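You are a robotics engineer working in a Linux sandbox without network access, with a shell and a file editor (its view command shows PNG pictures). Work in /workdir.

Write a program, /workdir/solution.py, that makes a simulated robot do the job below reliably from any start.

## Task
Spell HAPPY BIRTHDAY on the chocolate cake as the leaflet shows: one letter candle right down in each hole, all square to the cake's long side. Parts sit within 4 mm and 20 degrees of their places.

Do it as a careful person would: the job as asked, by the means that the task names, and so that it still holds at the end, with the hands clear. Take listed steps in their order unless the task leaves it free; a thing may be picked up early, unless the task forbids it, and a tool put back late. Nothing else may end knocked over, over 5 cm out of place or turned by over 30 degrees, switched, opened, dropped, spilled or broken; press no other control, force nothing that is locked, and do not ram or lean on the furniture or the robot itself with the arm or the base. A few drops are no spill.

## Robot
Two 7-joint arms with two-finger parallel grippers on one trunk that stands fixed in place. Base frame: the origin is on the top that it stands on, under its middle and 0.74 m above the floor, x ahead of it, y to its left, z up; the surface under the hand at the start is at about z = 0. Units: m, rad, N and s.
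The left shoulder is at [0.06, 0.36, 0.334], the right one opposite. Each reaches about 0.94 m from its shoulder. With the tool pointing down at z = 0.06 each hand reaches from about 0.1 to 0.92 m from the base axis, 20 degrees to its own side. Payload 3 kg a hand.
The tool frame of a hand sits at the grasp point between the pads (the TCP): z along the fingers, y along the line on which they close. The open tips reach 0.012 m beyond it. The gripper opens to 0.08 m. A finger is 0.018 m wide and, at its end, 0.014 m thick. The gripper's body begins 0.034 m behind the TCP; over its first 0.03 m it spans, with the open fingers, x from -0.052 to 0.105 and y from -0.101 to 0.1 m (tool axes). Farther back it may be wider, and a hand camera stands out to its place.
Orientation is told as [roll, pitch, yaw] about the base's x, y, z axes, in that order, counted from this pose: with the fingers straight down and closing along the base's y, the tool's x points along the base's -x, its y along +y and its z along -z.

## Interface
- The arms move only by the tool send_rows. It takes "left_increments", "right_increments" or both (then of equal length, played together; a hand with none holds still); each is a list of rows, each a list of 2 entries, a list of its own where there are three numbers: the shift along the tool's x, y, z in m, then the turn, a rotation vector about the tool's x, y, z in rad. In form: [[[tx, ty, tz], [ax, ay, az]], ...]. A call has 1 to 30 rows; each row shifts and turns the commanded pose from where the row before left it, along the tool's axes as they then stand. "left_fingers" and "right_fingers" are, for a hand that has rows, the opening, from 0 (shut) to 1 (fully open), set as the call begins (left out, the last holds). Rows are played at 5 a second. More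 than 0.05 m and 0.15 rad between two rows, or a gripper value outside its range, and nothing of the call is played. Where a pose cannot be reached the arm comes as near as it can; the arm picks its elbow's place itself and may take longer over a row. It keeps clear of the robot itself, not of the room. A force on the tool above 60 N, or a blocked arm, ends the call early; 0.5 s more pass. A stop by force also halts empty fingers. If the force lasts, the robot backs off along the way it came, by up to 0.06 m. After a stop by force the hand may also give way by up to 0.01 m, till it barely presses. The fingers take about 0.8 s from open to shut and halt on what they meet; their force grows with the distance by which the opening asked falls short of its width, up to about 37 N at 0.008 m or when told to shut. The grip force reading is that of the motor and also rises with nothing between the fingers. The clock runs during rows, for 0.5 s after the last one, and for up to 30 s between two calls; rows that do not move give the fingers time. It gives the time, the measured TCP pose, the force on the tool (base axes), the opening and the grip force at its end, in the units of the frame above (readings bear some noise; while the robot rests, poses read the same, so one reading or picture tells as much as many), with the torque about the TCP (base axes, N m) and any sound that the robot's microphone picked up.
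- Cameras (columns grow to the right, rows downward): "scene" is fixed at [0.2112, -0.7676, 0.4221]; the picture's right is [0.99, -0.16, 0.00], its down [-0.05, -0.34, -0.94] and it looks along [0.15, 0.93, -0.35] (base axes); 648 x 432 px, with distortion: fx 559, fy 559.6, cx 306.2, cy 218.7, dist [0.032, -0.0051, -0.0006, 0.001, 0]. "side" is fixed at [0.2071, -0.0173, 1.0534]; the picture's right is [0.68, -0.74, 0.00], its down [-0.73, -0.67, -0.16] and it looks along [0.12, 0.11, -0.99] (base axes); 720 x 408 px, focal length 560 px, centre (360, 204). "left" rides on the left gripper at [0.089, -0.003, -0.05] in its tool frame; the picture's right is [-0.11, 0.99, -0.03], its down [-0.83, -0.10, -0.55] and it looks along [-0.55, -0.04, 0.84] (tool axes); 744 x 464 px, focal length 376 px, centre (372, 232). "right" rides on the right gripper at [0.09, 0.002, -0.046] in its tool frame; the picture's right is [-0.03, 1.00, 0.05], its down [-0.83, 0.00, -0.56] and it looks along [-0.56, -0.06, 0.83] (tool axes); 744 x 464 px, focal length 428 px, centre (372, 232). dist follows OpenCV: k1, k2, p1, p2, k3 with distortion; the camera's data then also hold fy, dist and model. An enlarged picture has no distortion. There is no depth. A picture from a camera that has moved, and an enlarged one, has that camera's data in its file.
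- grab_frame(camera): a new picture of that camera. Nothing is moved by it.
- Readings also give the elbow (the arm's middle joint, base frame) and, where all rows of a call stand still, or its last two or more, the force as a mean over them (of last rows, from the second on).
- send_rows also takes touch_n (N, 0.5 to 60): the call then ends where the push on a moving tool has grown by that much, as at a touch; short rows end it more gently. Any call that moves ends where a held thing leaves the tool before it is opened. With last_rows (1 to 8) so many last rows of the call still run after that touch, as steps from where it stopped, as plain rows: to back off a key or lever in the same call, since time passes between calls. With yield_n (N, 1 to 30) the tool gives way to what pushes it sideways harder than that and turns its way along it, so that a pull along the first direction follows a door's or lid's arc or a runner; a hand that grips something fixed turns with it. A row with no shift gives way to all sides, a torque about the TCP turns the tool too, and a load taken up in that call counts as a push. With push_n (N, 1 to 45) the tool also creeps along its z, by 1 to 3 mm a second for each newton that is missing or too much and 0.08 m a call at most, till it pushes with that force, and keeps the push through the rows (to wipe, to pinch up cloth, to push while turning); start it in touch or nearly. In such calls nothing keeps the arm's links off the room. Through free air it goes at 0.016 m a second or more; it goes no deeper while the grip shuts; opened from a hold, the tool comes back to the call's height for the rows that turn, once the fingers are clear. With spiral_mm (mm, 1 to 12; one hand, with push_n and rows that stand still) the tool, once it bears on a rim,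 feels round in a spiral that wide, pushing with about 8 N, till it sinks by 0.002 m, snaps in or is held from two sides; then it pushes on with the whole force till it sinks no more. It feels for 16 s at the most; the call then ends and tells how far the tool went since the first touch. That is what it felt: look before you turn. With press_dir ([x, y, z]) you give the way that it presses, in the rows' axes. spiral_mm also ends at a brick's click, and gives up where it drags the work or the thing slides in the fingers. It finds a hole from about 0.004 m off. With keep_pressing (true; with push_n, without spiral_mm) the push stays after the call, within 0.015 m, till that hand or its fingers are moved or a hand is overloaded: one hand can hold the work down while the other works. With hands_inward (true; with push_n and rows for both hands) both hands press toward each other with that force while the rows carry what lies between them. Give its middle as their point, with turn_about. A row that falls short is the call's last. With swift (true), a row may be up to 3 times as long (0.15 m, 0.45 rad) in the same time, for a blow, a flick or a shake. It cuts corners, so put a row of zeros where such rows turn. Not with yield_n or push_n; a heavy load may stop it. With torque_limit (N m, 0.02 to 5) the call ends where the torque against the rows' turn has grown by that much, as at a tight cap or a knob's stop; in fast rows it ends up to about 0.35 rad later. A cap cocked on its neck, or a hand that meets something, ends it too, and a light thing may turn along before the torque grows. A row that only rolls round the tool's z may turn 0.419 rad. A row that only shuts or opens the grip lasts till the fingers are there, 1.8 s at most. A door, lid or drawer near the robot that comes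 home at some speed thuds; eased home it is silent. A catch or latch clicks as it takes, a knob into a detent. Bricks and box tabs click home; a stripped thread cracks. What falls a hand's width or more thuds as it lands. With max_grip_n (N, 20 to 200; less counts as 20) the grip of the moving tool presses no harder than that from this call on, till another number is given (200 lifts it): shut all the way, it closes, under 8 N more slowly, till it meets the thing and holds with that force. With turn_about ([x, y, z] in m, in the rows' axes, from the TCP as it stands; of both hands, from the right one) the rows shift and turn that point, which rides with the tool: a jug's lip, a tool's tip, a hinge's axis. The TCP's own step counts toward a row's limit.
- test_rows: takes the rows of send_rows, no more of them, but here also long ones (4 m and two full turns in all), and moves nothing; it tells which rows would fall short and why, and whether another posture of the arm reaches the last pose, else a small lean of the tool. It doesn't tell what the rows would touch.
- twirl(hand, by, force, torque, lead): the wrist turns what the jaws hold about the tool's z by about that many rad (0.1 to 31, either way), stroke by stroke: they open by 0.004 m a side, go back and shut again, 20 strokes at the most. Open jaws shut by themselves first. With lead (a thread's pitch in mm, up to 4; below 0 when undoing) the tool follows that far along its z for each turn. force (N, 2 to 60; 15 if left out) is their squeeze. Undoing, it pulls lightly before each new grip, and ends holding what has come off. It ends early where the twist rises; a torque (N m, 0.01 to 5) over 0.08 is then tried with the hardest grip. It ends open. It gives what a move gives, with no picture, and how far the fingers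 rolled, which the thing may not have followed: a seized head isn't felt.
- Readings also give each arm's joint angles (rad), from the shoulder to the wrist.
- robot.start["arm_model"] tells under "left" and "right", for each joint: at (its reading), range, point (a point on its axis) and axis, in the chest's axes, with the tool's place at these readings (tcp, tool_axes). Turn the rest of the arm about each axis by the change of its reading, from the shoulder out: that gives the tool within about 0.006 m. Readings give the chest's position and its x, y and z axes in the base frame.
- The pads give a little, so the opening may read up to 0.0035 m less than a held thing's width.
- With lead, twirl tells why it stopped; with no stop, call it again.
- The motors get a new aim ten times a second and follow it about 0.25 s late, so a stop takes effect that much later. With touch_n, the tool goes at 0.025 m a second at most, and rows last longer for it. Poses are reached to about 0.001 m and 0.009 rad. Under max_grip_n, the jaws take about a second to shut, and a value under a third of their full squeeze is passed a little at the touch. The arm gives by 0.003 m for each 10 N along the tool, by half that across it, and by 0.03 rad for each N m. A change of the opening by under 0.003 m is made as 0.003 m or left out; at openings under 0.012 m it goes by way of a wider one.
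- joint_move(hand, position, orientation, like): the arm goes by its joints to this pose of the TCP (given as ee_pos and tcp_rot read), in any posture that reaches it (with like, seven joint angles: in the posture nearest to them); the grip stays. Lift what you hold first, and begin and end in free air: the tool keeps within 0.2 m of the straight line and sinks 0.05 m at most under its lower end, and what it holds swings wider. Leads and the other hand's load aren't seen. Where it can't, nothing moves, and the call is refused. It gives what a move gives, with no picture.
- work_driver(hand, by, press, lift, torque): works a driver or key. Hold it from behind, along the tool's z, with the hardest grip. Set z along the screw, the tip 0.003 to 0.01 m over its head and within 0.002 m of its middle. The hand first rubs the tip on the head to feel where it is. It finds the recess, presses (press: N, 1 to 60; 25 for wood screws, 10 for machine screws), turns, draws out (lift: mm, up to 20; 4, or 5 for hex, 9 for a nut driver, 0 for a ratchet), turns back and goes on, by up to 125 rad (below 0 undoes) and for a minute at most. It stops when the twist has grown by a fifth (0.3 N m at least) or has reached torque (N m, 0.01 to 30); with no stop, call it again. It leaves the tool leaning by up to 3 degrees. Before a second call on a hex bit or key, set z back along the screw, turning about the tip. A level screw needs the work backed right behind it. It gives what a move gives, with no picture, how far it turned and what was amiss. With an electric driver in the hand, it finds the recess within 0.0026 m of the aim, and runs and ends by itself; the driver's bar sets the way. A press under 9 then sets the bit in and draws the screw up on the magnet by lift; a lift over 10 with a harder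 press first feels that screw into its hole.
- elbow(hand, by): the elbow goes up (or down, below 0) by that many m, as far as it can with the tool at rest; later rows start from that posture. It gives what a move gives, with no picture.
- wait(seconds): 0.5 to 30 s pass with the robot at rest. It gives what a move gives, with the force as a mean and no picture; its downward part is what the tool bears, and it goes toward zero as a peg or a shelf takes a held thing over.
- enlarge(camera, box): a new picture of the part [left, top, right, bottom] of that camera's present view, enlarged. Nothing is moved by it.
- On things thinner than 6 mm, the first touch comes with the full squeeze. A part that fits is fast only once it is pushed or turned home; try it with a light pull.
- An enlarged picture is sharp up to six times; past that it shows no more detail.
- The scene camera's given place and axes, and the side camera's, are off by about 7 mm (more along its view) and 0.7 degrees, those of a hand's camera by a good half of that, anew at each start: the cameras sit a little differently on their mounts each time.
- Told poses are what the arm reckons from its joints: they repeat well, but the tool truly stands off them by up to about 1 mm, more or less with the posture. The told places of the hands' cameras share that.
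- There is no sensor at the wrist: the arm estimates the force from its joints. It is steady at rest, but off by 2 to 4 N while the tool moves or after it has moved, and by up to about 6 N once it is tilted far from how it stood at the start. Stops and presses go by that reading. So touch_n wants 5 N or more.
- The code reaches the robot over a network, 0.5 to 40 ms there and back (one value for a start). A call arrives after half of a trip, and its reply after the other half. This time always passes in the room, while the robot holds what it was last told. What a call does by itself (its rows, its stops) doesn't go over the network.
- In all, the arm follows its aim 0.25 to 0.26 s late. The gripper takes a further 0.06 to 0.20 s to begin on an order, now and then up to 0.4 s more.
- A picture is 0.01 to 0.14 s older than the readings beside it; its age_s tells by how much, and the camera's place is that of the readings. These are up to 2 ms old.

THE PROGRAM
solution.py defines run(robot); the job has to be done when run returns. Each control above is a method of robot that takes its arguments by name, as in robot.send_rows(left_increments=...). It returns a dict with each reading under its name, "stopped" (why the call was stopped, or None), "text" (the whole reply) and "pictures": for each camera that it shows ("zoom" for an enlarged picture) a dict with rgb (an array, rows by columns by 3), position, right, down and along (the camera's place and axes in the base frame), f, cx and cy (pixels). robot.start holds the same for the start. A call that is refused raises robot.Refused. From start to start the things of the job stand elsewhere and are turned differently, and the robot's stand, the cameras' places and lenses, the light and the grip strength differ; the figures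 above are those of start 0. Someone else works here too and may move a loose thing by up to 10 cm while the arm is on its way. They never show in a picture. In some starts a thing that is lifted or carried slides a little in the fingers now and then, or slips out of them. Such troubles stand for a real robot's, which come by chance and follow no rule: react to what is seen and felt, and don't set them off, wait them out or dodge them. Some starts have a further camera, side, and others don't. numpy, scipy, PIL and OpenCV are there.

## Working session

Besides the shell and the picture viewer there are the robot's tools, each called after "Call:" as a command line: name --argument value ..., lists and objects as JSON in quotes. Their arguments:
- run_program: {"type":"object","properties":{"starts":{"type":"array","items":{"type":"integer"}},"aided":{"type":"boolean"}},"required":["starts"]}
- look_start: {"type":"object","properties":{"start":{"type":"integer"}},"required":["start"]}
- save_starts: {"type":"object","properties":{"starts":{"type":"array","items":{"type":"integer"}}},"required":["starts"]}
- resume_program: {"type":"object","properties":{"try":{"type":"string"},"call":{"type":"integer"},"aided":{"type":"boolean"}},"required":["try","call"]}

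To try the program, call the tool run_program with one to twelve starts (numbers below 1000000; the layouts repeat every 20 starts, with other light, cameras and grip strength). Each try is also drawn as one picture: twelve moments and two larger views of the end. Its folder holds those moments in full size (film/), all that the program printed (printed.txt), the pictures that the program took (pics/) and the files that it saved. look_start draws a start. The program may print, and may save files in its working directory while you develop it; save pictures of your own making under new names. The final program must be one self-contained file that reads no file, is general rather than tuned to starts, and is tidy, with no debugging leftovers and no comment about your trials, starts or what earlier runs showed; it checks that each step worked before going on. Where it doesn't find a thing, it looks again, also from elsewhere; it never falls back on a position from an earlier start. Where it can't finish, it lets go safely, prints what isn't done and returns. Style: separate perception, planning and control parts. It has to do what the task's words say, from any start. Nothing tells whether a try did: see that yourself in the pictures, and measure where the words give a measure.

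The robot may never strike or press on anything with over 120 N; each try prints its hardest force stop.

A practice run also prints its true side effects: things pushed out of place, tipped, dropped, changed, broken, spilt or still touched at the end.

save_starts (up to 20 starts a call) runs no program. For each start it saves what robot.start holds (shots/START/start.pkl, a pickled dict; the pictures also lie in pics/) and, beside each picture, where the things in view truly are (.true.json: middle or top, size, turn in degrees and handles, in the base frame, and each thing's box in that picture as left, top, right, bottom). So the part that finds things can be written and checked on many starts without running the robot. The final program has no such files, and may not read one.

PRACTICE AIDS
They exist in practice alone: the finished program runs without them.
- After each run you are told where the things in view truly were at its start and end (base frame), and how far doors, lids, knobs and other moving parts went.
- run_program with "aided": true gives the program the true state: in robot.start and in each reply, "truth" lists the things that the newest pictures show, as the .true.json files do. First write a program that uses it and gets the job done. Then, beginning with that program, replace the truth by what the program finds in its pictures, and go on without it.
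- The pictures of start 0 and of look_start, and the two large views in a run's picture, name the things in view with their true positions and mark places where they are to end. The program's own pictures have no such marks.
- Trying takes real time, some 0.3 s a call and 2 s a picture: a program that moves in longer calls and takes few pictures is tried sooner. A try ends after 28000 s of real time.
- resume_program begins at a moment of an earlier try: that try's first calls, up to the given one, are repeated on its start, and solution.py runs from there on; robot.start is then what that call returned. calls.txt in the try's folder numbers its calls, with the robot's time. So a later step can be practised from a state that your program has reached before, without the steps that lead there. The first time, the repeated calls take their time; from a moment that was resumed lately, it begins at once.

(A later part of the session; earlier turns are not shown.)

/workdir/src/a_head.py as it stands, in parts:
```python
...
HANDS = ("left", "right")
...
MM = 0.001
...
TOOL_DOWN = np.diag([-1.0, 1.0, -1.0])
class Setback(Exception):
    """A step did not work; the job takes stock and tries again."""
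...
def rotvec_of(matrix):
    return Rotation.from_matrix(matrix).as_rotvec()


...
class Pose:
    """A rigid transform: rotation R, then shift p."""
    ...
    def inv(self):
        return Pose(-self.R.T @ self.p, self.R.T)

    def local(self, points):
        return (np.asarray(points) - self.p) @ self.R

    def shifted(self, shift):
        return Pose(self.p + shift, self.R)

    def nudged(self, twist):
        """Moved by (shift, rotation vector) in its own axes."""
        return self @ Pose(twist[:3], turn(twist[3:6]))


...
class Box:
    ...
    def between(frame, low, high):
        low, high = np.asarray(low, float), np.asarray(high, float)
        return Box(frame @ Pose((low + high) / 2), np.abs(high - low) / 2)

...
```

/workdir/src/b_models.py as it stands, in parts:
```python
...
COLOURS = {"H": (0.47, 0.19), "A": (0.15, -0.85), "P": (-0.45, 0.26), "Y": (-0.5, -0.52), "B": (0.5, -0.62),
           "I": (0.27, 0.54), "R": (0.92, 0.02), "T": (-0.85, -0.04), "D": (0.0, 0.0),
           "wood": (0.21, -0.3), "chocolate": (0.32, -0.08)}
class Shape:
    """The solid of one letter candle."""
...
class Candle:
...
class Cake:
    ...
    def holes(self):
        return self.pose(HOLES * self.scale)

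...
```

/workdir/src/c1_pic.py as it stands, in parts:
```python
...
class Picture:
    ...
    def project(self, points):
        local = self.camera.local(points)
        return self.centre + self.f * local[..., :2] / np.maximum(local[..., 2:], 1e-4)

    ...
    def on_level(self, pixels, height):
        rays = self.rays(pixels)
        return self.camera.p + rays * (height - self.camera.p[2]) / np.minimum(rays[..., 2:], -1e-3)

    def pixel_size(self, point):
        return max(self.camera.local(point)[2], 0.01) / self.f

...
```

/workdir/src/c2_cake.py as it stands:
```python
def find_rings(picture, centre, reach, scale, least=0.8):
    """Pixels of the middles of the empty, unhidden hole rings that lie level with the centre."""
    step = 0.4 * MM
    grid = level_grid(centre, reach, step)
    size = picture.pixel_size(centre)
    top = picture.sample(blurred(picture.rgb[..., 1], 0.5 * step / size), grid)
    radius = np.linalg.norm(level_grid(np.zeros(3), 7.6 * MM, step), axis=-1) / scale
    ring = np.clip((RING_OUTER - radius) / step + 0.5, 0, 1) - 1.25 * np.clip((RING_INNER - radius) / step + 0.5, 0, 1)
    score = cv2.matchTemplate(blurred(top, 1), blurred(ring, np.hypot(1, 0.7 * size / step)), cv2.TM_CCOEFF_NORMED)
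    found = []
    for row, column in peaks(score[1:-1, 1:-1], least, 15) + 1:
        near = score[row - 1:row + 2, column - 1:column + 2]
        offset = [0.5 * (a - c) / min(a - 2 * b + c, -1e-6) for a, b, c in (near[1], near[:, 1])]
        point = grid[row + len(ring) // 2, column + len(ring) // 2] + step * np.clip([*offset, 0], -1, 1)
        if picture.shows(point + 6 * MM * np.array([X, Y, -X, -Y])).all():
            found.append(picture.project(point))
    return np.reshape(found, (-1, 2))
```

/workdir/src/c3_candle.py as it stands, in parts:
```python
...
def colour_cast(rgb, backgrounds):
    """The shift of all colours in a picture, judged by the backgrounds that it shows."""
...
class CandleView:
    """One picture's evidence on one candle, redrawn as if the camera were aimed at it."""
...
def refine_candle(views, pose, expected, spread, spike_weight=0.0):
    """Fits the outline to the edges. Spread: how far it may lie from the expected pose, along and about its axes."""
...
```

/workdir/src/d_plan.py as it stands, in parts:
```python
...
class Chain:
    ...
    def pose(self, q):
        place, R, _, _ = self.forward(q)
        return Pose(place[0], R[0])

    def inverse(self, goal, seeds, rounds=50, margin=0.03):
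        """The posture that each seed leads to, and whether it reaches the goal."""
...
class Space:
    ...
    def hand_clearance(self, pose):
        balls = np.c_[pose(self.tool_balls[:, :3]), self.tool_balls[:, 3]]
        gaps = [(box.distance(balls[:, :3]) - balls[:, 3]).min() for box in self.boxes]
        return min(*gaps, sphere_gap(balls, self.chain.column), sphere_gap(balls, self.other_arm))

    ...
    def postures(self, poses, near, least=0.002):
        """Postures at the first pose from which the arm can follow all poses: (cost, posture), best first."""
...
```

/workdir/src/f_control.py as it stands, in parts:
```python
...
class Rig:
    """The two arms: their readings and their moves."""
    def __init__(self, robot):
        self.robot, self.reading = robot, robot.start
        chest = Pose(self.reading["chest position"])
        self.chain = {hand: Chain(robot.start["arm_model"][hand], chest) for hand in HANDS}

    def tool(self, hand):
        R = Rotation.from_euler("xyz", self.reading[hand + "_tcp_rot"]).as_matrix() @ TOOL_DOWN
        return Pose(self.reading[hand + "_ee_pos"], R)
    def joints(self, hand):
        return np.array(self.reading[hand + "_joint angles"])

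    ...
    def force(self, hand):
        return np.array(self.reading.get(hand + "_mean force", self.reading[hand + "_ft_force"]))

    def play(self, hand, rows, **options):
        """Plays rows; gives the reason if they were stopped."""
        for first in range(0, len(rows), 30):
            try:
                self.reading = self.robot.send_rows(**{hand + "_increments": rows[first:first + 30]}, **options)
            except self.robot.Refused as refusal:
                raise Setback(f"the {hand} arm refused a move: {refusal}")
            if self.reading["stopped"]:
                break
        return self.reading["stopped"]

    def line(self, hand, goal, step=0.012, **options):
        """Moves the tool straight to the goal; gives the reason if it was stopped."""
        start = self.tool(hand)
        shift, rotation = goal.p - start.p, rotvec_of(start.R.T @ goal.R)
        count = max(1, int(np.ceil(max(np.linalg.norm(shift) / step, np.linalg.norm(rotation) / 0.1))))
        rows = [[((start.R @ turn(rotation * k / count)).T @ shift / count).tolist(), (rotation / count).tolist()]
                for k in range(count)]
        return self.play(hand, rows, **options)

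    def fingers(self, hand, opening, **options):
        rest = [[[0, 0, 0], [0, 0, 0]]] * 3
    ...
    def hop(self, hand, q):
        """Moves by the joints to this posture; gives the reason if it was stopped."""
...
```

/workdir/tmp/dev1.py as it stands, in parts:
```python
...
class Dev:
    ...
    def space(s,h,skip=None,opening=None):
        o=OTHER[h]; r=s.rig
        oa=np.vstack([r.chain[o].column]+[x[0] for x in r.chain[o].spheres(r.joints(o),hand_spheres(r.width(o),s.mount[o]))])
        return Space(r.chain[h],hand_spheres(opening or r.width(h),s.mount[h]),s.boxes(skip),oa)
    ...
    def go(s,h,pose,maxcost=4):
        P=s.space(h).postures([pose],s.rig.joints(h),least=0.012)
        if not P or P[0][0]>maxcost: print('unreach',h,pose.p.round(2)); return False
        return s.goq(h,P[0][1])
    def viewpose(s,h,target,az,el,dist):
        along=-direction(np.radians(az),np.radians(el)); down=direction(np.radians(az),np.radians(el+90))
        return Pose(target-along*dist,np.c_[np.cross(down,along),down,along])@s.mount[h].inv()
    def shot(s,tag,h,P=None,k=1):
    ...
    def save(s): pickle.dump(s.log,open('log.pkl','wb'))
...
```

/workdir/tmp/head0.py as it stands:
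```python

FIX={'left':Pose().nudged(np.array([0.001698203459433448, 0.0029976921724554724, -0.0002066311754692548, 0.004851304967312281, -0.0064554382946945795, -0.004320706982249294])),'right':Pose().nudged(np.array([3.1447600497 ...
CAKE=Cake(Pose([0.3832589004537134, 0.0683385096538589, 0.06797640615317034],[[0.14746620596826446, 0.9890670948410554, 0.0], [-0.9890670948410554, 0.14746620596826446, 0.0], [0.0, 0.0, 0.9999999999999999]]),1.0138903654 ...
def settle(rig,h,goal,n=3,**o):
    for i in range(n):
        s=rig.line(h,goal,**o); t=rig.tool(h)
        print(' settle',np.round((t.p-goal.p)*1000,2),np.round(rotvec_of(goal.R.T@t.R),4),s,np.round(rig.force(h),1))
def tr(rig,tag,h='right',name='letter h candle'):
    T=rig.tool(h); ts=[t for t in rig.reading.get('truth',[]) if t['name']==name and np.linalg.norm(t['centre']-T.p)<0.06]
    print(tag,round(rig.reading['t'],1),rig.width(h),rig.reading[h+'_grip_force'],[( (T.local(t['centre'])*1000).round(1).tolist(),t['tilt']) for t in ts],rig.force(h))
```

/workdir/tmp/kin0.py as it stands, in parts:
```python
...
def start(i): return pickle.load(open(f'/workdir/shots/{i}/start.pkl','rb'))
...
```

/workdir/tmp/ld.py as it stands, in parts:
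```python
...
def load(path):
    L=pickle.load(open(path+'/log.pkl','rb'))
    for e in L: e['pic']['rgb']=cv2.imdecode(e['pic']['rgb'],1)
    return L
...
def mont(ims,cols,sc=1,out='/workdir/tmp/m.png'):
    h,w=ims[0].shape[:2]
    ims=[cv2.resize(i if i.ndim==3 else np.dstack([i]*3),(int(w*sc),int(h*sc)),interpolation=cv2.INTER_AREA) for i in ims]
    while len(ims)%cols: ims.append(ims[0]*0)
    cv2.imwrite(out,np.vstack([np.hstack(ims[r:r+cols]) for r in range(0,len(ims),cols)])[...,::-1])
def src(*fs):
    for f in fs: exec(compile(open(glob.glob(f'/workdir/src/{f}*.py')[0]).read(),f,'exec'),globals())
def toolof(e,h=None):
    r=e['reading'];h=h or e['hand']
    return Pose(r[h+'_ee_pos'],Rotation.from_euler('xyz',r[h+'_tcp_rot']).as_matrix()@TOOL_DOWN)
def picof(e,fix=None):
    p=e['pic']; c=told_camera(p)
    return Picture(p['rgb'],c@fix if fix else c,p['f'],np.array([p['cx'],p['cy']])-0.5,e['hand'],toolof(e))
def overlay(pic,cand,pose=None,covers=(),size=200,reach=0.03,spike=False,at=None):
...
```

Call:
resume_program --try "008_start0" --call 16 --aided true

```text
start 0: the program ran to its end; ended at 26 s after 2 calls; force stops 0; side effects: candle h1 is still touched; picture: runs/012_start0/film.png
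truly, at the start (base frame, m): chocolate sheet cake middle [0.383, 0.068, 0.037], turned -81.0 degrees; letter h candle middle [0.397, -0.239, 0.038], turned -90.0 degrees; letter a candle middle [0.412, 0.288, 0.038], turned -88.0 degrees; letter p candle middle [0.323, -0.245, 0.038], turned -94.0 degrees; letter p candle middle [0.337, 0.288, 0.038], turned -89.0 degrees; letter y candle middle [0.412, 0.407, 0.038], turned -102.0 degrees; letter b candle middle [0.26, 0.288, 0.038], turned -85.0 degrees; letter i candle middle [0.405, -0.297, 0.038], turned -70.0 degrees; letter r candle middle [0.24, -0.193, 0.038], turned -87.0 degrees; letter t candle middle [0.413, 0.348, 0.038], turned -95.0 degrees; letter h candle middle [0.336, 0.407, 0.038], turned -92.0 degrees; letter d candle middle [0.39, -0.176, 0.038], turned -73.0 degrees; letter a candle middle [0.315, -0.185, 0.038], turned -64.0 degrees; letter y candle middle [0.337, 0.346, 0.038], turned -81.0 degrees; large candle stand middle [0.337, 0.348, 0.013], turned -90.0 degrees; birthday greeting leaflet middle [0.609, 0.072, 0.133], turned -84.0 degrees
truly, at the end (base frame, m): chocolate sheet cake middle [0.383, 0.068, 0.037], turned -81.0 degrees; letter h candle middle [0.387, -0.006, 0.099], turned 176.0 degrees; letter a candle middle [0.412, 0.288, 0.038], turned -88.0 degrees; letter p candle middle [0.323, -0.244, 0.038], turned -94.0 degrees; letter p candle middle [0.337, 0.288, 0.038], turned -89.0 degrees; letter y candle middle [0.412, 0.407, 0.038], turned -102.0 degrees; letter b candle middle [0.26, 0.288, 0.038], turned -85.0 degrees; letter i candle middle [0.404, -0.296, 0.038], turned -69.0 degrees; letter r candle middle [0.24, -0.192, 0.038], turned -87.0 degrees;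 letter t candle middle [0.413, 0.348, 0.038], turned -95.0 degrees; letter h candle middle [0.336, 0.407, 0.038], turned -92.0 degrees; letter d candle middle [0.39, -0.176, 0.038], turned -73.0 degrees; letter a candle middle [0.314, -0.184, 0.038], turned -64.0 degrees; letter y candle middle [0.337, 0.346, 0.038], turned -81.0 degrees; birthday greeting leaflet middle [0.609, 0.072, 0.133], turned -84.0 degrees; small candle stand middle [0.322, -0.246, 0.013], turned -84.0 degrees
[0.375  0.0012 0.114 ] [-0.023  0.438  0.89   2.283 -0.564  0.89  -1.593] [0.236, -0.011, 2.877] t: 25.1
left_ee_pos: [0.5029, 0.36, 0.3861]
left_tcp_rot: [0.002, 0.007, 0.0]
left_ft_force: [-0.8, 0.7, 0.9]
left_wrist_torque: [-0.14, -0.15, -0.17]
left_width: 0.0799
left_grip_force: 0.1
left_joint angles: [0.002, -0.351, -0.002, 2.3, -0.002, 1.199, 0.002]
left_elbow: [0.0288, 0.36, 0.6592]
righ
wait 26.1 0.0092 22.4 [([13.6, 0.3, 15.6], 43)] [-0.36 -2.21  0.05]
```

```bash
cd /workdir; python - <<'E'
s=open('src/f_control.py').read()
s=s.replace('''for hand in HANDS}

    def tool''','''for hand in HANDS}
        self.aim = {hand: self.tool(hand) for hand in HANDS}        # rows add to the commanded pose

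    def tool''')
s=s.replace('''        start = self.tool(hand)
        shift, rotation''','''        start = self.aim[hand]
        shift, rotation''')
s=s.replace('''        return self.play(hand, rows, **options)

    def fingers''','''        stop = self.play(hand, rows, **options)
        self.aim[hand] = self.tool(hand) if stop else goal
        return stop

    def fingers''')
s=s.replace('''            raise Setback(f"the {hand} arm refused a move: {refusal}")
        return self.reading["stopped"]

    def follow''','''            raise Setback(f"the {hand} arm refused a move: {refusal}")
        self.aim[hand] = self.tool(hand) if self.reading["stopped"] else pose
        return self.reading["stopped"]

    def follow''')
open('src/f_control.py','w').write(s)
E
cat > tmp/job5.py <<'E'
def run(robot):
    robot.start['pictures']={h:robot.grab_frame(camera=h)['pictures'][h] for h in HANDS}
    robot.start['truth']=robot.grab_frame(camera='scene')['truth']
    d=Dev(robot); rig=d.rig; h='right'
    print(rig.chain[h].low,rig.chain[h].high)
    hole=CAKE.holes[0]; R=CAKE.pose.R@TOOL_DOWN
    tip=hole+CAKE.pose.R@[0,-0.02,0.008]
    hov=Pose(tip+Z*0.0515,R); g=rig.tool(h)
    for t in (0.25,0.5,0.75,1):
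        P=Pose(g.p+t*(hov.p+Z*0.05-g.p),R); q=rig.chain[h].inverse(P,rig.joints(h))[0][0]; rig.hop(h,q); P=rig.aim[h]
        e0=rig.tool(h).p-P.p; E=[]
        for k in range(1,11): rig.line(h,P.shifted(Z*0.004*k)); E.append(rig.tool(h).p-rig.aim[h].p)
        print('after hop',(e0*1000).round(2),'rows mean',(np.mean(E,0)*1000).round(2),'sd',(np.std(E,0)*1000).round(2))
    rig.line(h,hov); tr(rig,'hover'); print(rig.joints(h))
    sp=d.space('left'); out=[]
    for az in range(30,200,15):
      for el in (25,35,45):
        for dist in (0.2,0.26,0.32):
            P=d.viewpose('left',tip,az,el,dist)
            if sp.hand_clearance(P)<0.02: continue
            Q=sp.postures([P],rig.joints('left'),least=0.012)
            if Q: out.append((round(Q[0][0],1),az,el,dist))
    print(sorted(out)[:40])
    c=[o for o in sorted(out) if o[1]>=135 or o[1]<=60][0]; print(c)
    d.go('left',d.viewpose('left',tip,*c[1:]),9)
    d.shot('own',h); d.shot('own',h,tip+Z*0.015,2); d.shot('watch','left'); d.shot('watch','left',tip+Z*0.02,3); d.shot('watch','left',tip+Z*0.02,5)
    d.save()
E
cat src/a_head.py src/b_models.py src/d_plan.py src/f_control.py tmp/dev1.py tmp/head0.py tmp/job5.py > solution.py
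```

```text
(no output)
```

Call:
resume_program --try "008_start0" --call 13 --aided true

```text
start 0: the program ran to its end; ended at 61 s after 55 calls; force stops 0; side effects: candle h1 is still touched; picture: runs/013_start0/film.png
truly, at the start (base frame, m): chocolate sheet cake middle [0.383, 0.068, 0.037], turned -81.0 degrees; letter h candle middle [0.397, -0.239, 0.038], turned -90.0 degrees; letter a candle middle [0.412, 0.288, 0.038], turned -88.0 degrees; letter p candle middle [0.323, -0.245, 0.038], turned -94.0 degrees; letter p candle middle [0.337, 0.288, 0.038], turned -89.0 degrees; letter y candle middle [0.412, 0.407, 0.038], turned -102.0 degrees; letter b candle middle [0.26, 0.288, 0.038], turned -85.0 degrees; letter i candle middle [0.405, -0.297, 0.038], turned -70.0 degrees; letter r candle middle [0.24, -0.193, 0.038], turned -87.0 degrees; letter t candle middle [0.413, 0.348, 0.038], turned -95.0 degrees; letter h candle middle [0.336, 0.407, 0.038], turned -92.0 degrees; letter d candle middle [0.39, -0.176, 0.038], turned -73.0 degrees; letter a candle middle [0.315, -0.185, 0.038], turned -64.0 degrees; letter y candle middle [0.337, 0.346, 0.038], turned -81.0 degrees; large candle stand middle [0.337, 0.348, 0.013], turned -90.0 degrees; birthday greeting leaflet middle [0.609, 0.072, 0.133], turned -84.0 degrees
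truly, at the end (base frame, m): chocolate sheet cake middle [0.383, 0.068, 0.037], turned -81.0 degrees; letter h candle middle [0.387, 0.131, 0.108], turned -81.0 degrees; letter a candle middle [0.412, 0.288, 0.038], turned -88.0 degrees; letter p candle middle [0.323, -0.244, 0.038], turned -94.0 degrees; letter p candle middle [0.337, 0.288, 0.038], turned -89.0 degrees; letter y candle middle [0.412, 0.407, 0.038], turned -102.0 degrees; letter b candle middle [0.26, 0.288, 0.038], turned -85.0 degrees; letter i candle middle [0.404, -0.296, 0.038], turned -69.0 degrees; letter r candle middle [0.24, -0.192, 0.038], turned -87.0 degrees; letter t candle middle [0.413, 0.348, 0.038], turned -95.0 degrees; letter h candle middle [0.336, 0.407, 0.038], turned -92.0 degrees; letter d candle middle [0.39, -0.176, 0.038], turned -73.0 degrees; letter a candle middle [0.314, -0.184, 0.038], turned -64.0 degrees; letter y candle middle [0.337, 0.346, 0.038], turned -81.0 degrees; birthday greeting leaflet middle [0.609, 0.072, 0.133], turned -84.0 degrees; large candle stand middle [0.337, 0.348, 0.013], turned -90.0 degrees
[-2.86234 -1.72788 -2.86234  0.10472 -2.86234 -0.57596 -3.64774] [2.86234 1.72788 2.86234 3.03687 2.86234 3.12414 2.07694]
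after hop [0.43 0.16 0.33] rows mean [-0.08  0.01  0.18] sd [0.12 0.12 0.18]
after hop [0.56 0.04 0.05] rows mean [ 0.24 -0.14  0.14] sd [0.09 0.11 0.35]
after hop [-0.03 -0.3  -0.4 ] rows mean [-0.07 -0.23 -0.12] sd [0.18 0.18 0.31]
after hop [-0.09  0.06  0.02] rows mean [ 0.08 -0.19  0.  ] sd [0.17 0.19 0.24]
hover 56.5 0.0089 21.9 [([0.9, 0.2, 19.8], 3)] [-1.3 -0.2  2.3]
[-1.178 -0.761  2.1    2.019  0.873  0.888  1.848]
[(np.float64(0.3), 45, 35, 0.32), (np.float64(0.3), 60, 25, 0.32), (np.float64(0.3), 60, 35, 0.32), (np.float64(0.3), 75, 25, 0.32), (np.float64(0.3), 75, 35, 0.32), (np.float64(0.3), 90, 25, 0.32), (np.float64(0.3), 90, 35, 0.32), (np.float64(0.4), 45, 25, 0.32), (np.float64(0.5), 30, 35, 0.32), (np.float64(1.0), 45, 25, 0.26), (np.float64(1.5), 105, 35, 0.32), (np.float64(3.0), 105, 25, 0.32), (np.float64(4.4), 120, 25, 0.32)]
(np.float64(0.3), 45, 35, 0.32)
```

```bash
cd /workdir; head -8 runs/013_start0/printed.txt | cut -c1-200; tail -8 runs/013_start0/calls.txt; python -c "
exec(open('/workdir/tmp/ld.py').read())
L=load('runs/013_start0'); mont([e['pic']['rgb'] for e in L],3,0.8)
"
```

```text
[-2.86234 -1.72788 -2.86234  0.10472 -2.86234 -0.57596 -3.64774] [2.86234 1.72788 2.86234 3.03687 2.86234 3.12414 2.07694]
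after hop [0.43 0.16 0.33] rows mean [-0.08  0.01  0.18] sd [0.12 0.12 0.18]
after hop [0.56 0.04 0.05] rows mean [ 0.24 -0.14  0.14] sd [0.09 0.11 0.35]
after hop [-0.03 -0.3  -0.4 ] rows mean [-0.07 -0.23 -0.12] sd [0.18 0.18 0.31]
after hop [-0.09  0.06  0.02] rows mean [ 0.08 -0.19  0.  ] sd [0.17 0.19 0.24]
hover 56.5 0.0089 21.9 [([0.9, 0.2, 19.8], 3)] [-1.3 -0.2  2.3]
[-1.178 -0.761  2.1    2.019  0.873  0.888  1.848]
[(np.float64(0.3), 45, 35, 0.32), (np.float64(0.3), 60, 25, 0.32), (np.float64(0.3), 60, 35, 0.32), (np.float64(0.3), 75, 25, 0.32), (np.float64(0.3), 75, 35, 0.32), (np.float64(0.3), 90, 25, 0.32), (
61 56.5 s send_rows
62 59.0 s joint_move
63 61.2 s joint_move
64 61.2 s grab_frame
65 61.3 s enlarge
66 61.3 s grab_frame
67 61.3 s enlarge
68 61.3 s enlarge
```

View /workdir/tmp/m.png

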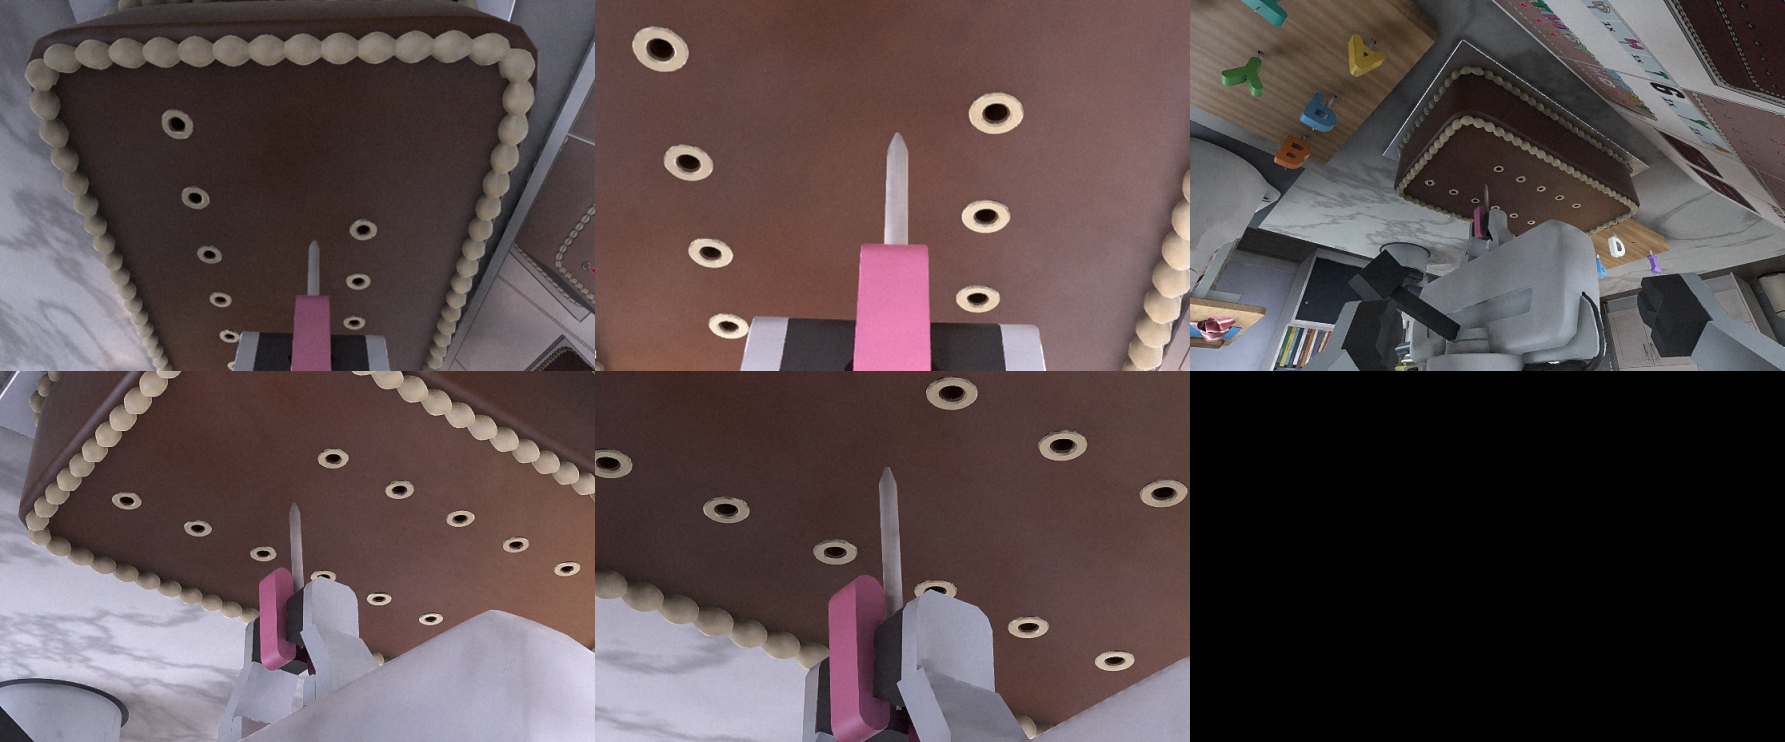

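```bash
cd /workdir; cat >> src/c2_cake.py <<'E'


def match_rings(picture, pixels, cake, tolerance):
    """The ring pixels that lie near a hole of the cake, and the numbers of those holes."""
    gaps = np.linalg.norm(picture.on_level(pixels, cake.pose.p[2])[:, None] - cake.holes, axis=2)
    near = gaps.min(1) < tolerance
    return pixels[near], gaps.argmin(1)[near]


def registered(picture, cake, hole):
    """The picture with its camera set so that the rings fall on the cake's holes; None if this hole isn't there."""
    pixels = find_rings(picture, cake.holes[hole], 0.085, cake.scale)
    pixels, numbers = match_rings(picture, pixels, cake, 5 * MM)
    if hole not in numbers:
        return None
    weight = picture.pixel_size(cake.holes[hole]) / np.where(numbers == hole, 0.05 * MM, 0.15 * MM)[:, None]

    def errors(twist):
        moved = replace(picture, camera=picture.camera.nudged(twist))
        return np.r_[((moved.project(cake.holes[numbers]) - pixels) * weight).ravel(), twist[:3] / MM, twist[3:] / 0.003]

    return replace(picture, camera=picture.camera.nudged(least_squares(errors, np.zeros(6), x_scale=MM).x))
E
cat > tmp/t2.py <<'E'
exec(open('/workdir/tmp/ld.py').read()); src('a_','b_','c1','c2','c3')
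cal=pickle.load(open('/workdir/tmp/cal2.pkl','rb'));i=0
x=cal[i][0]; FIX={'left':Pose().nudged(x[8:14]),'right':Pose().nudged(x[21:27])}; s=x[6]/0.03
cake=Cake(Pose(*cal[i][1]),s); L=load('runs/013_start0'); print(s,cake.pose.p)
pics=[picof(e,FIX[e['hand']]) for e in L]; reg=[registered(p,cake,0) for p in pics]
for p,r in zip(pics,reg):
    r.cast=colour_cast(r.rgb,[COLOURS['chocolate']]); print((r.on_level(p.project(cake.holes[0]),cake.pose.p[2])-cake.holes[0])*1000,r.cast)
tool=toolof(L[0],'right'); c=Candle(Shape('H',s),Pose(tool.p-Z*0.0515,cake.pose.R),np.array(COLOURS['H']))
cov=[Box.between(tool,[-0.0115,sg*0.0048,-0.05],[0.0115,sg*0.022,0.0125]) for sg in(1,-1)]
ims=[]
for a,b in((0,3),(1,3),(1,4)):
    V=[CandleView(reg[k],c,list(COLOURS.items()),cov,0.004) for k in(a,b)]
    f=refine_candle(V,c.pose,c.pose,(0.005,0.002,0.005,0.02,0.2,0.02),2)
    print(cake.pose.local(f.pose.p)*1000,np.degrees(rotvec_of(cake.pose.R.T@f.pose.R)),f.support,f.spike_support, f.pose(Z*c.shape.length/2))
H=tool.inv()@f.pose; print(H.p)
mont([overlay(reg[k],c,f.pose,cov,700,0.04,True,f.pose(Z*0.025)) for k in(1,4)],2)
open('tmp/job6.py','w').write(f"HELD=Pose({H.p.tolist()},{H.R.tolist()})\n")
E
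python tmp/t2.py
cat > tmp/job7.py <<'E'
def run(robot):
    rig=Rig(robot); h='right'; robot.grab_frame(camera='left')
    def at(z,dx=0,dy=0): return Pose(CAKE.holes[0]+CAKE.pose.R@[dx*MM,dy*MM,z*MM],CAKE.pose.R)@HELD.inv()
    def show(tag,stop=None):
        T=rig.tool(h); ts=[t for t in rig.reading.get('truth',[]) if t['name']=='letter h candle' and np.linalg.norm(t['centre']-T.p)<0.12]
        print(tag,(CAKE.pose.R.T@((T@HELD).p-CAKE.holes[0])*1000).round(1),(CAKE.pose.R.T@rig.force(h)).round(1),[((T.local(t['centre'])*1000).round(1).tolist(),t['tilt'],t['foot_top_z']) for t in ts],stop,[l for l in rig.reading['text'].split('\n') if 'sound' in l or 'click' in l])
    rig.line(h,at(8)); show('over')
    for z in (3,0,-3,-6,-10,-14,-18,-22,-25,-27,-29,-31,-33):
        stop=rig.line(h,at(z),step=0.002,touch_n=5); show(z,stop)
        if stop: break
    rig.fingers(h,0.02); show('open')
    rig.line(h,rig.aim[h].shifted(Z*0.04)); show('up')
    robot.enlarge(camera='left',box=[298,186,446,278]); robot.grab_frame(camera='right')
E
cat src/a_head.py src/b_models.py src/d_plan.py src/f_control.py tmp/dev1.py tmp/head0.py tmp/job6.py tmp/job7.py > solution.py
```

```text
1.0138903654335296 [0.3833 0.0683 0.068 ]
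[0.4378 0.7048 0.    ] [-0.0926  0.057 ]
[0.4434 0.6462 0.    ] [-0.0015  0.0155]
[-0.005  -0.2036  0.    ] [-0.14   -0.0022]
[-0.0957 -0.3022  0.    ] [-0.0153  0.03  ]
[-0.1319 -0.323   0.    ] [-0.021  0.04 ]
[-63.7251  13.3047   9.1776] [ 0.192   3.9186 -0.109 ] 0.8691829143913193 [np.float64(0.8533771416595793), np.float64(0.8108923460910833)] [0.3872 0.1312 0.1085]
[-63.6781  13.2139   9.1412] [ 0.193   3.9518 -0.2008] 0.9178117692943136 [np.float64(0.8977322306807378), np.float64(0.7948241853455716)] [0.3871 0.1311 0.1085]
[-63.6141  13.2339   9.1322] [ 0.2354  3.8308 -0.2194] 0.9165408555318924 [np.float64(0.8823402180884466), np.float64(0.8388847120822314)] [0.3871 0.1311 0.1085]
[0.0031 0.0003 0.051 ]
```

View /workdir/tmp/m.png

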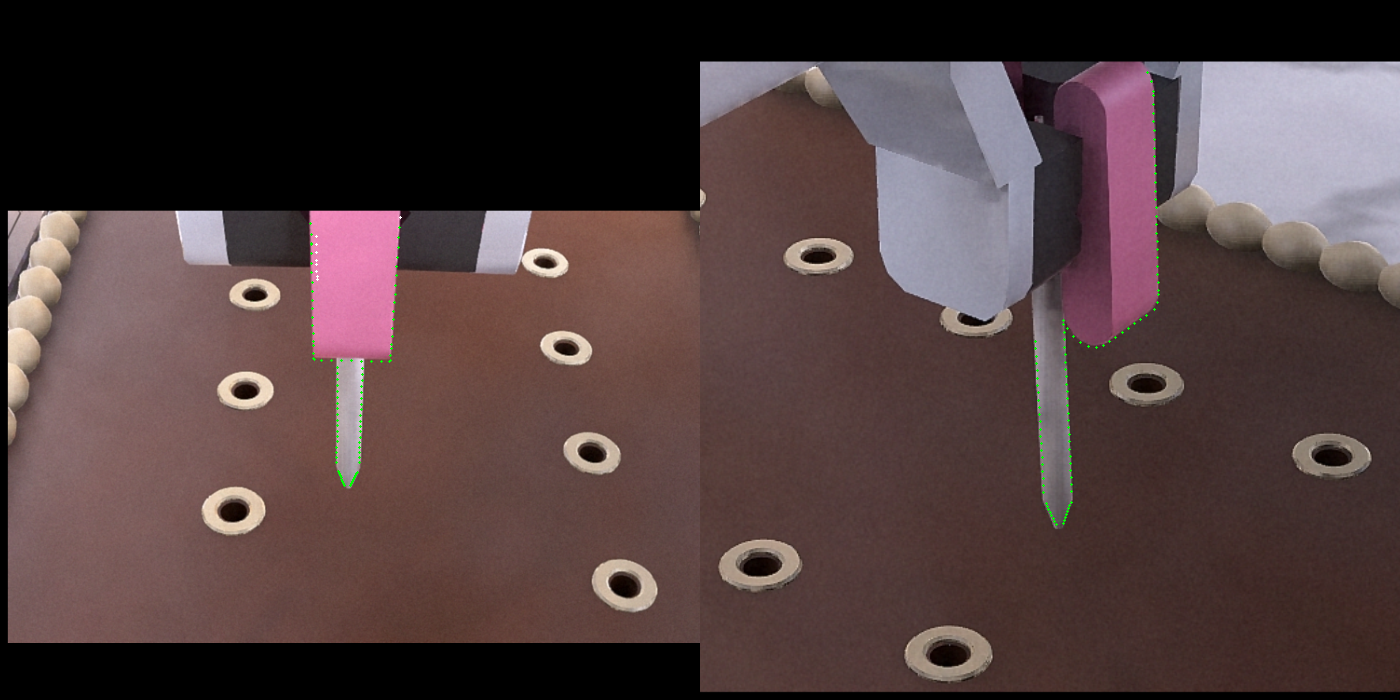

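Call:
resume_program --try "013_start0" --call 63 --aided true

```text
start 0: the program ran to its end; ended at 76 s after 17 calls; force stops 0; side effects: the hand isn't clear of candle h1; picture: runs/014_start0/film.png
truly, at the start (base frame, m): chocolate sheet cake middle [0.383, 0.068, 0.037], turned -81.0 degrees; letter h candle middle [0.397, -0.239, 0.038], turned -90.0 degrees; letter a candle middle [0.412, 0.288, 0.038], turned -88.0 degrees; letter p candle middle [0.323, -0.245, 0.038], turned -94.0 degrees; letter p candle middle [0.337, 0.288, 0.038], turned -89.0 degrees; letter y candle middle [0.412, 0.407, 0.038], turned -102.0 degrees; letter b candle middle [0.26, 0.288, 0.038], turned -85.0 degrees; letter i candle middle [0.405, -0.297, 0.038], turned -70.0 degrees; letter r candle middle [0.24, -0.193, 0.038], turned -87.0 degrees; letter t candle middle [0.413, 0.348, 0.038], turned -95.0 degrees; letter h candle middle [0.336, 0.407, 0.038], turned -92.0 degrees; letter d candle middle [0.39, -0.176, 0.038], turned -73.0 degrees; letter a candle middle [0.315, -0.185, 0.038], turned -64.0 degrees; letter y candle middle [0.337, 0.346, 0.038], turned -81.0 degrees; large candle stand middle [0.337, 0.348, 0.013], turned -90.0 degrees; birthday greeting leaflet middle [0.609, 0.072, 0.133], turned -84.0 degrees
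truly, at the end (base frame, m): chocolate sheet cake middle [0.383, 0.068, 0.037], turned -81.0 degrees; letter h candle middle [0.406, 0.133, 0.074], turned -81.0 degrees; letter a candle middle [0.412, 0.288, 0.038], turned -88.0 degrees; letter p candle middle [0.323, -0.244, 0.038], turned -94.0 degrees; letter p candle middle [0.337, 0.288, 0.038], turned -89.0 degrees; letter y candle middle [0.412, 0.407, 0.038], turned -102.0 degrees; letter b candle middle [0.26, 0.288, 0.038], turned -85.0 degrees; letter i candle middle [0.404, -0.296, 0.038], turned -69.0 degrees; letter r candle middle [0.24, -0.192, 0.038], turned -87.0 degrees; letter t candle middle [0.413, 0.348, 0.038], turned -95.0 degrees; letter h candle middle [0.336, 0.407, 0.038], turned -92.0 degrees; letter d candle middle [0.39, -0.176, 0.038], turned -73.0 degrees; letter a candle middle [0.314, -0.184, 0.038], turned -64.0 degrees; letter y candle middle [0.337, 0.346, 0.038], turned -81.0 degrees; birthday greeting leaflet middle [0.609, 0.072, 0.133], turned -84.0 degrees; large candle stand middle [0.337, 0.348, 0.013], turned -90.0 degrees
over [ 1.  -0.7  8.6] [ 0.8 -1.7  0. ] [([0.9, 0.2, 20.7], 1, [0.075, 0.139])] None []
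3 [-0.1 -0.7  2.9] [-0.3 -1.8  1.3] [([0.7, 0.4, 20.0], 1, [0.07, 0.134])] None []
0 [-0.1 -1.   0.4] [ 1.  -1.   1.3] [([0.8, 0.7, 20.5], 1, [0.067, 0.131])] None []
-3 [-0.1 -0.3 -2.7] [-0.1 -1.2  0.3] [([0.8, -0.0, 20.4], 1, [0.064, 0.128])] None []
-6 [-0.3 -0.4 -6.1] [ 2.  -0.5  0.9] [([0.6, 0.0, 20.0], 1, [0.061, 0.125])] None []
-10 [-0.2 -0.1 -9.8] [ 0.2 -1.4  1.2] [([0.6, 0.7, 20.3], 1, [0.057, 0.121])] None []
-14 [ -0.    0.1 -13.1] [-0.5 -1.1  1.8] [([0.7, 0.6, 20.0], 1, [0.054, 0.117])] None []
-18 [ -0.1   0.  -17.6] [-0.6 -2.1  1.8] [([0.6, 0.6, 20.5], 1, [0.05, 0.113])] None []
-22 [ -0.3  -0.3 -21.7] [-0.3 -0.9  1.4] [([0.6, -0.1, 20.4], 1, [0.045, 0.109])] None []
-25 [ -0.2  -0.3 -24.4] [ 0.  -1.3  0.5] [([0.7, -0.0, 20.7], 1, [0.043, 0.106])] None []
-27 [ -0.6  -0.4 -25.7] [ 2.1 -5.9 17.3] [([0.3, 0.1, 20.4], 1, [0.042, 0.105])] None []
-29 [ -0.6   0.1 -26.5] [-0.6 -1.1  2.1] [([0.1, -0.4, 18.6], 1, [0.042, 0.105])] stopped in row 2 (right hand): the force on the tool changed by as much as was asked; the commanded pose now lies on the row's line, as far along as the tool got []
open [ -0.6  -0.1 -26.7] [-0.2 -0.5  0.9] [([0.2, -0.2, 18.4], 1, [0.042, 0.106])] None []
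up [-0.4 -1.3 13.3] [ 0.5 -1.7 -0.4] [([2.9, 1.2, 58.3], 1, [0.042, 0.106])] None []
```

```bash
cd /workdir; cat runs/014_start0/printed.txt | cut -c1-200; ls runs/014_start0/pics; python -c "
exec(open('/workdir/tmp/ld.py').read())
mont([cv2.imread(f)[::-1,::-1,::-1] for f in sorted(glob.glob('runs/014_start0/pics/*.png'))[-2:]],2)
"
```

```text
over [ 1.  -0.7  8.6] [ 0.8 -1.7  0. ] [([0.9, 0.2, 20.7], 1, [0.075, 0.139])] None []
3 [-0.1 -0.7  2.9] [-0.3 -1.8  1.3] [([0.7, 0.4, 20.0], 1, [0.07, 0.134])] None []
0 [-0.1 -1.   0.4] [ 1.  -1.   1.3] [([0.8, 0.7, 20.5], 1, [0.067, 0.131])] None []
-3 [-0.1 -0.3 -2.7] [-0.1 -1.2  0.3] [([0.8, -0.0, 20.4], 1, [0.064, 0.128])] None []
-6 [-0.3 -0.4 -6.1] [ 2.  -0.5  0.9] [([0.6, 0.0, 20.0], 1, [0.061, 0.125])] None []
-10 [-0.2 -0.1 -9.8] [ 0.2 -1.4  1.2] [([0.6, 0.7, 20.3], 1, [0.057, 0.121])] None []
-14 [ -0.    0.1 -13.1] [-0.5 -1.1  1.8] [([0.7, 0.6, 20.0], 1, [0.054, 0.117])] None []
-18 [ -0.1   0.  -17.6] [-0.6 -2.1  1.8] [([0.6, 0.6, 20.5], 1, [0.05, 0.113])] None []
-22 [ -0.3  -0.3 -21.7] [-0.3 -0.9  1.4] [([0.6, -0.1, 20.4], 1, [0.045, 0.109])] None []
-25 [ -0.2  -0.3 -24.4] [ 0.  -1.3  0.5] [([0.7, -0.0, 20.7], 1, [0.043, 0.106])] None []
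-27 [ -0.6  -0.4 -25.7] [ 2.1 -5.9 17.3] [([0.3, 0.1, 20.4], 1, [0.042, 0.105])] None []
-29 [ -0.6   0.1 -26.5] [-0.6 -1.1  2.1] [([0.1, -0.4, 18.6], 1, [0.042, 0.105])] stopped in row 2 (right hand): the force on the tool changed by as much as was asked; the commanded pose now lies on t
open [ -0.6  -0.1 -26.7] [-0.2 -0.5  0.9] [([0.2, -0.2, 18.4], 1, [0.042, 0.106])] None []
up [-0.4 -1.3 13.3] [ 0.5 -1.7 -0.4] [([2.9, 1.2, 58.3], 1, [0.042, 0.106])] None []
077_left.json
077_left.png
095_zoom.json
095_zoom.png
096_right.json
096_right.png
```

View /workdir/tmp/m.png

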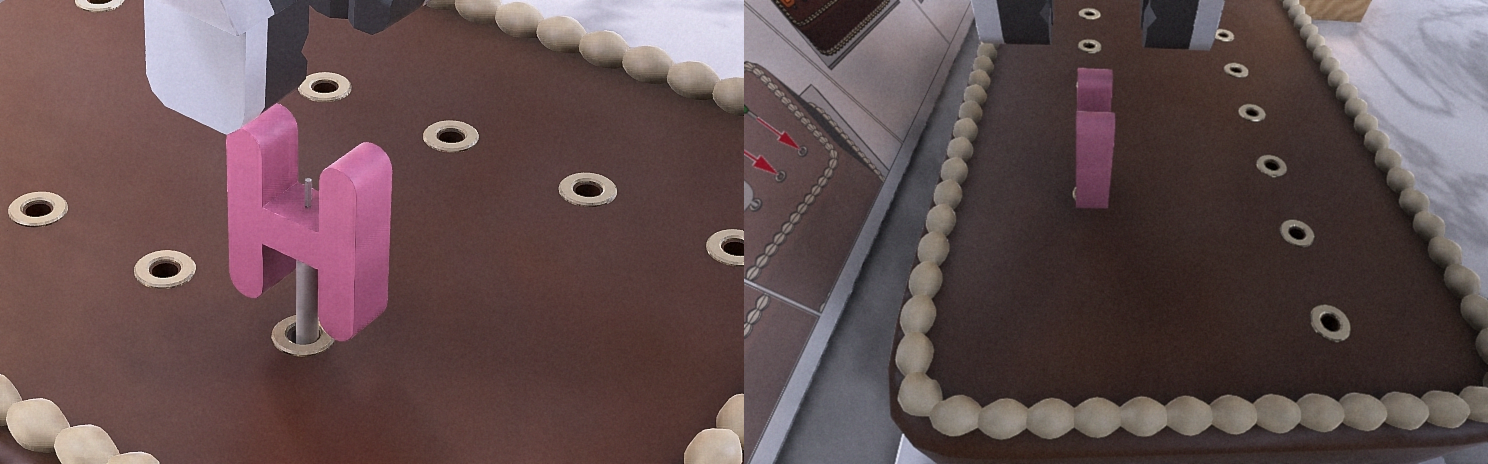

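```bash
cd /workdir; python - <<'E'
s=open('tmp/job7.py').read()
s=s[:s.index("    rig.line(h,at(8)); show('over')")]+'''
    for dx,dy in ((0,1.2),(0,-1.5),(1.5,0),(0,0)):
        rig.line(h,at(6,dx,dy)); show((dx,dy))
        for z in (2,-1,-4,-8,-14,-22):
            stop=rig.line(h,at(z,dx,dy),step=0.0015,touch_n=5); show(z,stop and 'STOP')
            if stop: break
        if not(dx or dy): break
        rig.line(h,at(6,dx,dy),step=0.004)
    rig.fingers(h,0.02); show('open')
    rig.line(h,at(10)); rig.fingers(h,0); show('up')
    rig.line(h,at(2)); rig.play(h,[[[0,0,0],[0,0,0]]]*15,push_n=40); show('push')
'''
open('tmp/job8.py','w').write(s)
E
cat src/a_head.py src/b_models.py src/d_plan.py src/f_control.py tmp/dev1.py tmp/head0.py tmp/job6.py tmp/job8.py > solution.py
```

```text
(no output)
```

Call:
resume_program --try "013_start0" --call 63 --aided true

```text
start 0: the program ran to its end; ended at 111 s after 37 calls; force stops 0; side effects: candle h1 is still touched; picture: runs/015_start0/film.png
truly, at the start (base frame, m): chocolate sheet cake middle [0.383, 0.068, 0.037], turned -81.0 degrees; letter h candle middle [0.397, -0.239, 0.038], turned -90.0 degrees; letter a candle middle [0.412, 0.288, 0.038], turned -88.0 degrees; letter p candle middle [0.323, -0.245, 0.038], turned -94.0 degrees; letter p candle middle [0.337, 0.288, 0.038], turned -89.0 degrees; letter y candle middle [0.412, 0.407, 0.038], turned -102.0 degrees; letter b candle middle [0.26, 0.288, 0.038], turned -85.0 degrees; letter i candle middle [0.405, -0.297, 0.038], turned -70.0 degrees; letter r candle middle [0.24, -0.193, 0.038], turned -87.0 degrees; letter t candle middle [0.413, 0.348, 0.038], turned -95.0 degrees; letter h candle middle [0.336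, 0.407, 0.038], turned -92.0 degrees; letter d candle middle [0.39, -0.176, 0.038], turned -73.0 degrees; letter a candle middle [0.315, -0.185, 0.038], turned -64.0 degrees; letter y candle middle [0.337, 0.346, 0.038], turned -81.0 degrees; large candle stand middle [0.337, 0.348, 0.013], turned -90.0 degrees; birthday greeting leaflet middle [0.609, 0.072, 0.133], turned -84.0 degrees
truly, at the end (base frame, m): chocolate sheet cake middle [0.383, 0.068, 0.037], turned -81.0 degrees; letter h candle middle [0.407, 0.134, 0.074], turned -81.0 degrees; letter a candle middle [0.412, 0.288, 0.038], turned -88.0 degrees; letter p candle middle [0.323, -0.244, 0.038], turned -94.0 degrees; letter p candle middle [0.337, 0.288, 0.038], turned -89.0 degrees; letter y candle middle [0.412, 0.407, 0.038], turned -102.0 degrees; letter b candle middle [0.26, 0.288, 0.038], turned -85.0 degrees; letter i candle middle [0.404, -0.296, 0.038], turned -69.0 degrees; letter r candle middle [0.24, -0.192, 0.038], turned -87.0 degrees; letter t candle middle [0.413, 0.348, 0.038], turned -95.0 degrees; letter h candle middle [0.336, 0.407, 0.038], turned -92.0 degrees; letter d candle middle [0.39, -0.176, 0.038], turned -73.0 degrees; letter a candle middle [0.314, -0.184, 0.038], turned -64.0 degrees; letter y candle middle [0.337, 0.346, 0.038], turned -81.0 degrees; birthday greeting leaflet middle [0.609, 0.072, 0.133], turned -84.0 degrees; large candle stand middle [0.337, 0.348, 0.013], turned -90.0 degrees
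3] [ 0.5 -0.9  1.4] [([0.6, 0.0, 20.8], 1, [0.067, 0.13])] None []
-4 [-0.4  0.5 -3.9] [ 0.5 -0.5  1.5] [([0.4, 0.1, 20.2], 1, [0.063, 0.127])] None []
-8 [-0.5  0.6 -7.4] [ 1.7 -1.   1.5] [([0.2, 0.1, 19.7], 1, [0.06, 0.123])] None []
-14 [ -0.6   0.5 -13.4] [-0.1 -2.5  1. ] [([0.2, 0.2, 20.7], 1, [0.054, 0.117])] None []
-22 [ -0.5   0.3 -21.1] [-0.1 -0.8  2. ] [([0.2, 0.4, 20.0], 1, [0.046, 0.109])] None []
(0, -1.5) [-0.3 -2.2  6.9] [ 0.2 -0.7  0.8] [([1.0, -0.1, 20.0], 1, [0.074, 0.138])] None []
2 [-0.4 -2.1  2.8] [ 0.6 -1.1  0.3] [([0.8, -0.2, 19.9], 1, [0.07, 0.134])] None []
-1 [-0.3 -2.4 -0.2] [ 0.6 -0.5  1.6] [([0.9, 0.1, 19.9], 1, [0.067, 0.13])] None []
-4 [-0.6 -2.3 -3. ] [ 0.2 -0.5  3.9] [([0.6, -0.1, 19.1], 1, [0.065, 0.129])] None []
-8 [-0.  -1.1 -7.8] [1.4 2.7 1.5] [([0.7, 0.9, 18.3], 1, [0.061, 0.125])] None []
-14 [ -0.1  -0.7 -14.1] [-0.7  1.4  1.3] [([0.7, 0.5, 18.0], 1, [0.055, 0.119])] None []
-22 [  0.1  -0.8 -22.1] [-0.6  3.   1.7] [([0.8, 0.6, 18.0], 1, [0.047, 0.111])] None []
(1.5, 0) [ 1.1 -0.4  7.4] [-0.9 -0.5  0. ] [([0.8, 0.9, 18.5], 1, [0.077, 0.14])] None []
2 [ 1.2 -0.6  3.2] [-0.7 -1.2  2.1] [([1.0, 0.1, 18.3], 1, [0.072, 0.136])] None []
-1 [ 0.8 -0.5  0. ] [ 0.2 -1.3  0.9] [([0.5, 0.0, 18.1], 1, [0.069, 0.133])] None []
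-4 [ 0.7 -0.9 -3.2] [ 0.8 -1.5  1.6] [([0.5, 0.4, 17.9], 1, [0.066, 0.129])] None []
-8 [ 0.3 -0.5 -6.2] [-0.9 -0.7  1. ] [([0.1, 0.0, 17.9], 1, [0.063, 0.126])] None []
-14 [  0.2  -0.3 -12.8] [-0.5 -0.8  1.1] [([1.0, -0.1, 18.3], 1, [0.056, 0.12])] None []
-22 [  0.5  -0.6 -20.5] [ 1.1 -0.5  1.8] [([1.3, 0.2, 18.6], 1, [0.049, 0.112])] None []
(0, 0) [-0.4 -0.3  7.6] [ 0.6 -1.8  0.7] [([0.4, -0.1, 18.7], 1, [0.077, 0.14])] None []
2 [-0.4 -0.3  3.3] [-0.3 -0.9  0.9] [([0.4, -0.1, 18.4], 1, [0.073, 0.136])] None []
-1 [-0.5 -0.2  0.8] [ 0.4 -0.9  1.4] [([0.3, -0.1, 17.9], 1, [0.07, 0.133])] None []
-4 [-0.8 -0.4 -2.3] [ 1.1 -0.5  0.9] [([-0.1, 0.0, 17.8], 1, [0.067, 0.13])] None []
-8 [-1.  -0.8 -6.1] [ 0.2 -0.7  2.2] [([0.7, 0.6, 18.0], 1, [0.063, 0.127])] None []
-14 [ -0.6  -0.3 -12.7] [-0.2 -1.3  1.9] [([0.2, -0.0, 18.4], 1, [0.056, 0.12])] None []
-22 [ -0.4  -0.3 -21.1] [ 1.7 -1.9  0.2] [([1.3, 0.1, 18.0], 1, [0.048, 0.112])] None []
open [ -1.   -0.6 -20.2] [ 0.8 -1.1  0.7] [([0.9, 1.4, 24.9], 3, [0.042, 0.106])] None []
up [-1.3 -0.4 11.6] [-0.7 -1.2 -0.6] [([2.7, 1.5, 56.6], 3, [0.042, 0.106])] None []
push [-0.9 -0.1 -2. ] [  6.3 -11.   35.1] [([2.3, 1.1, 43.0], 4, [0.042, 0.106])] None []
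```

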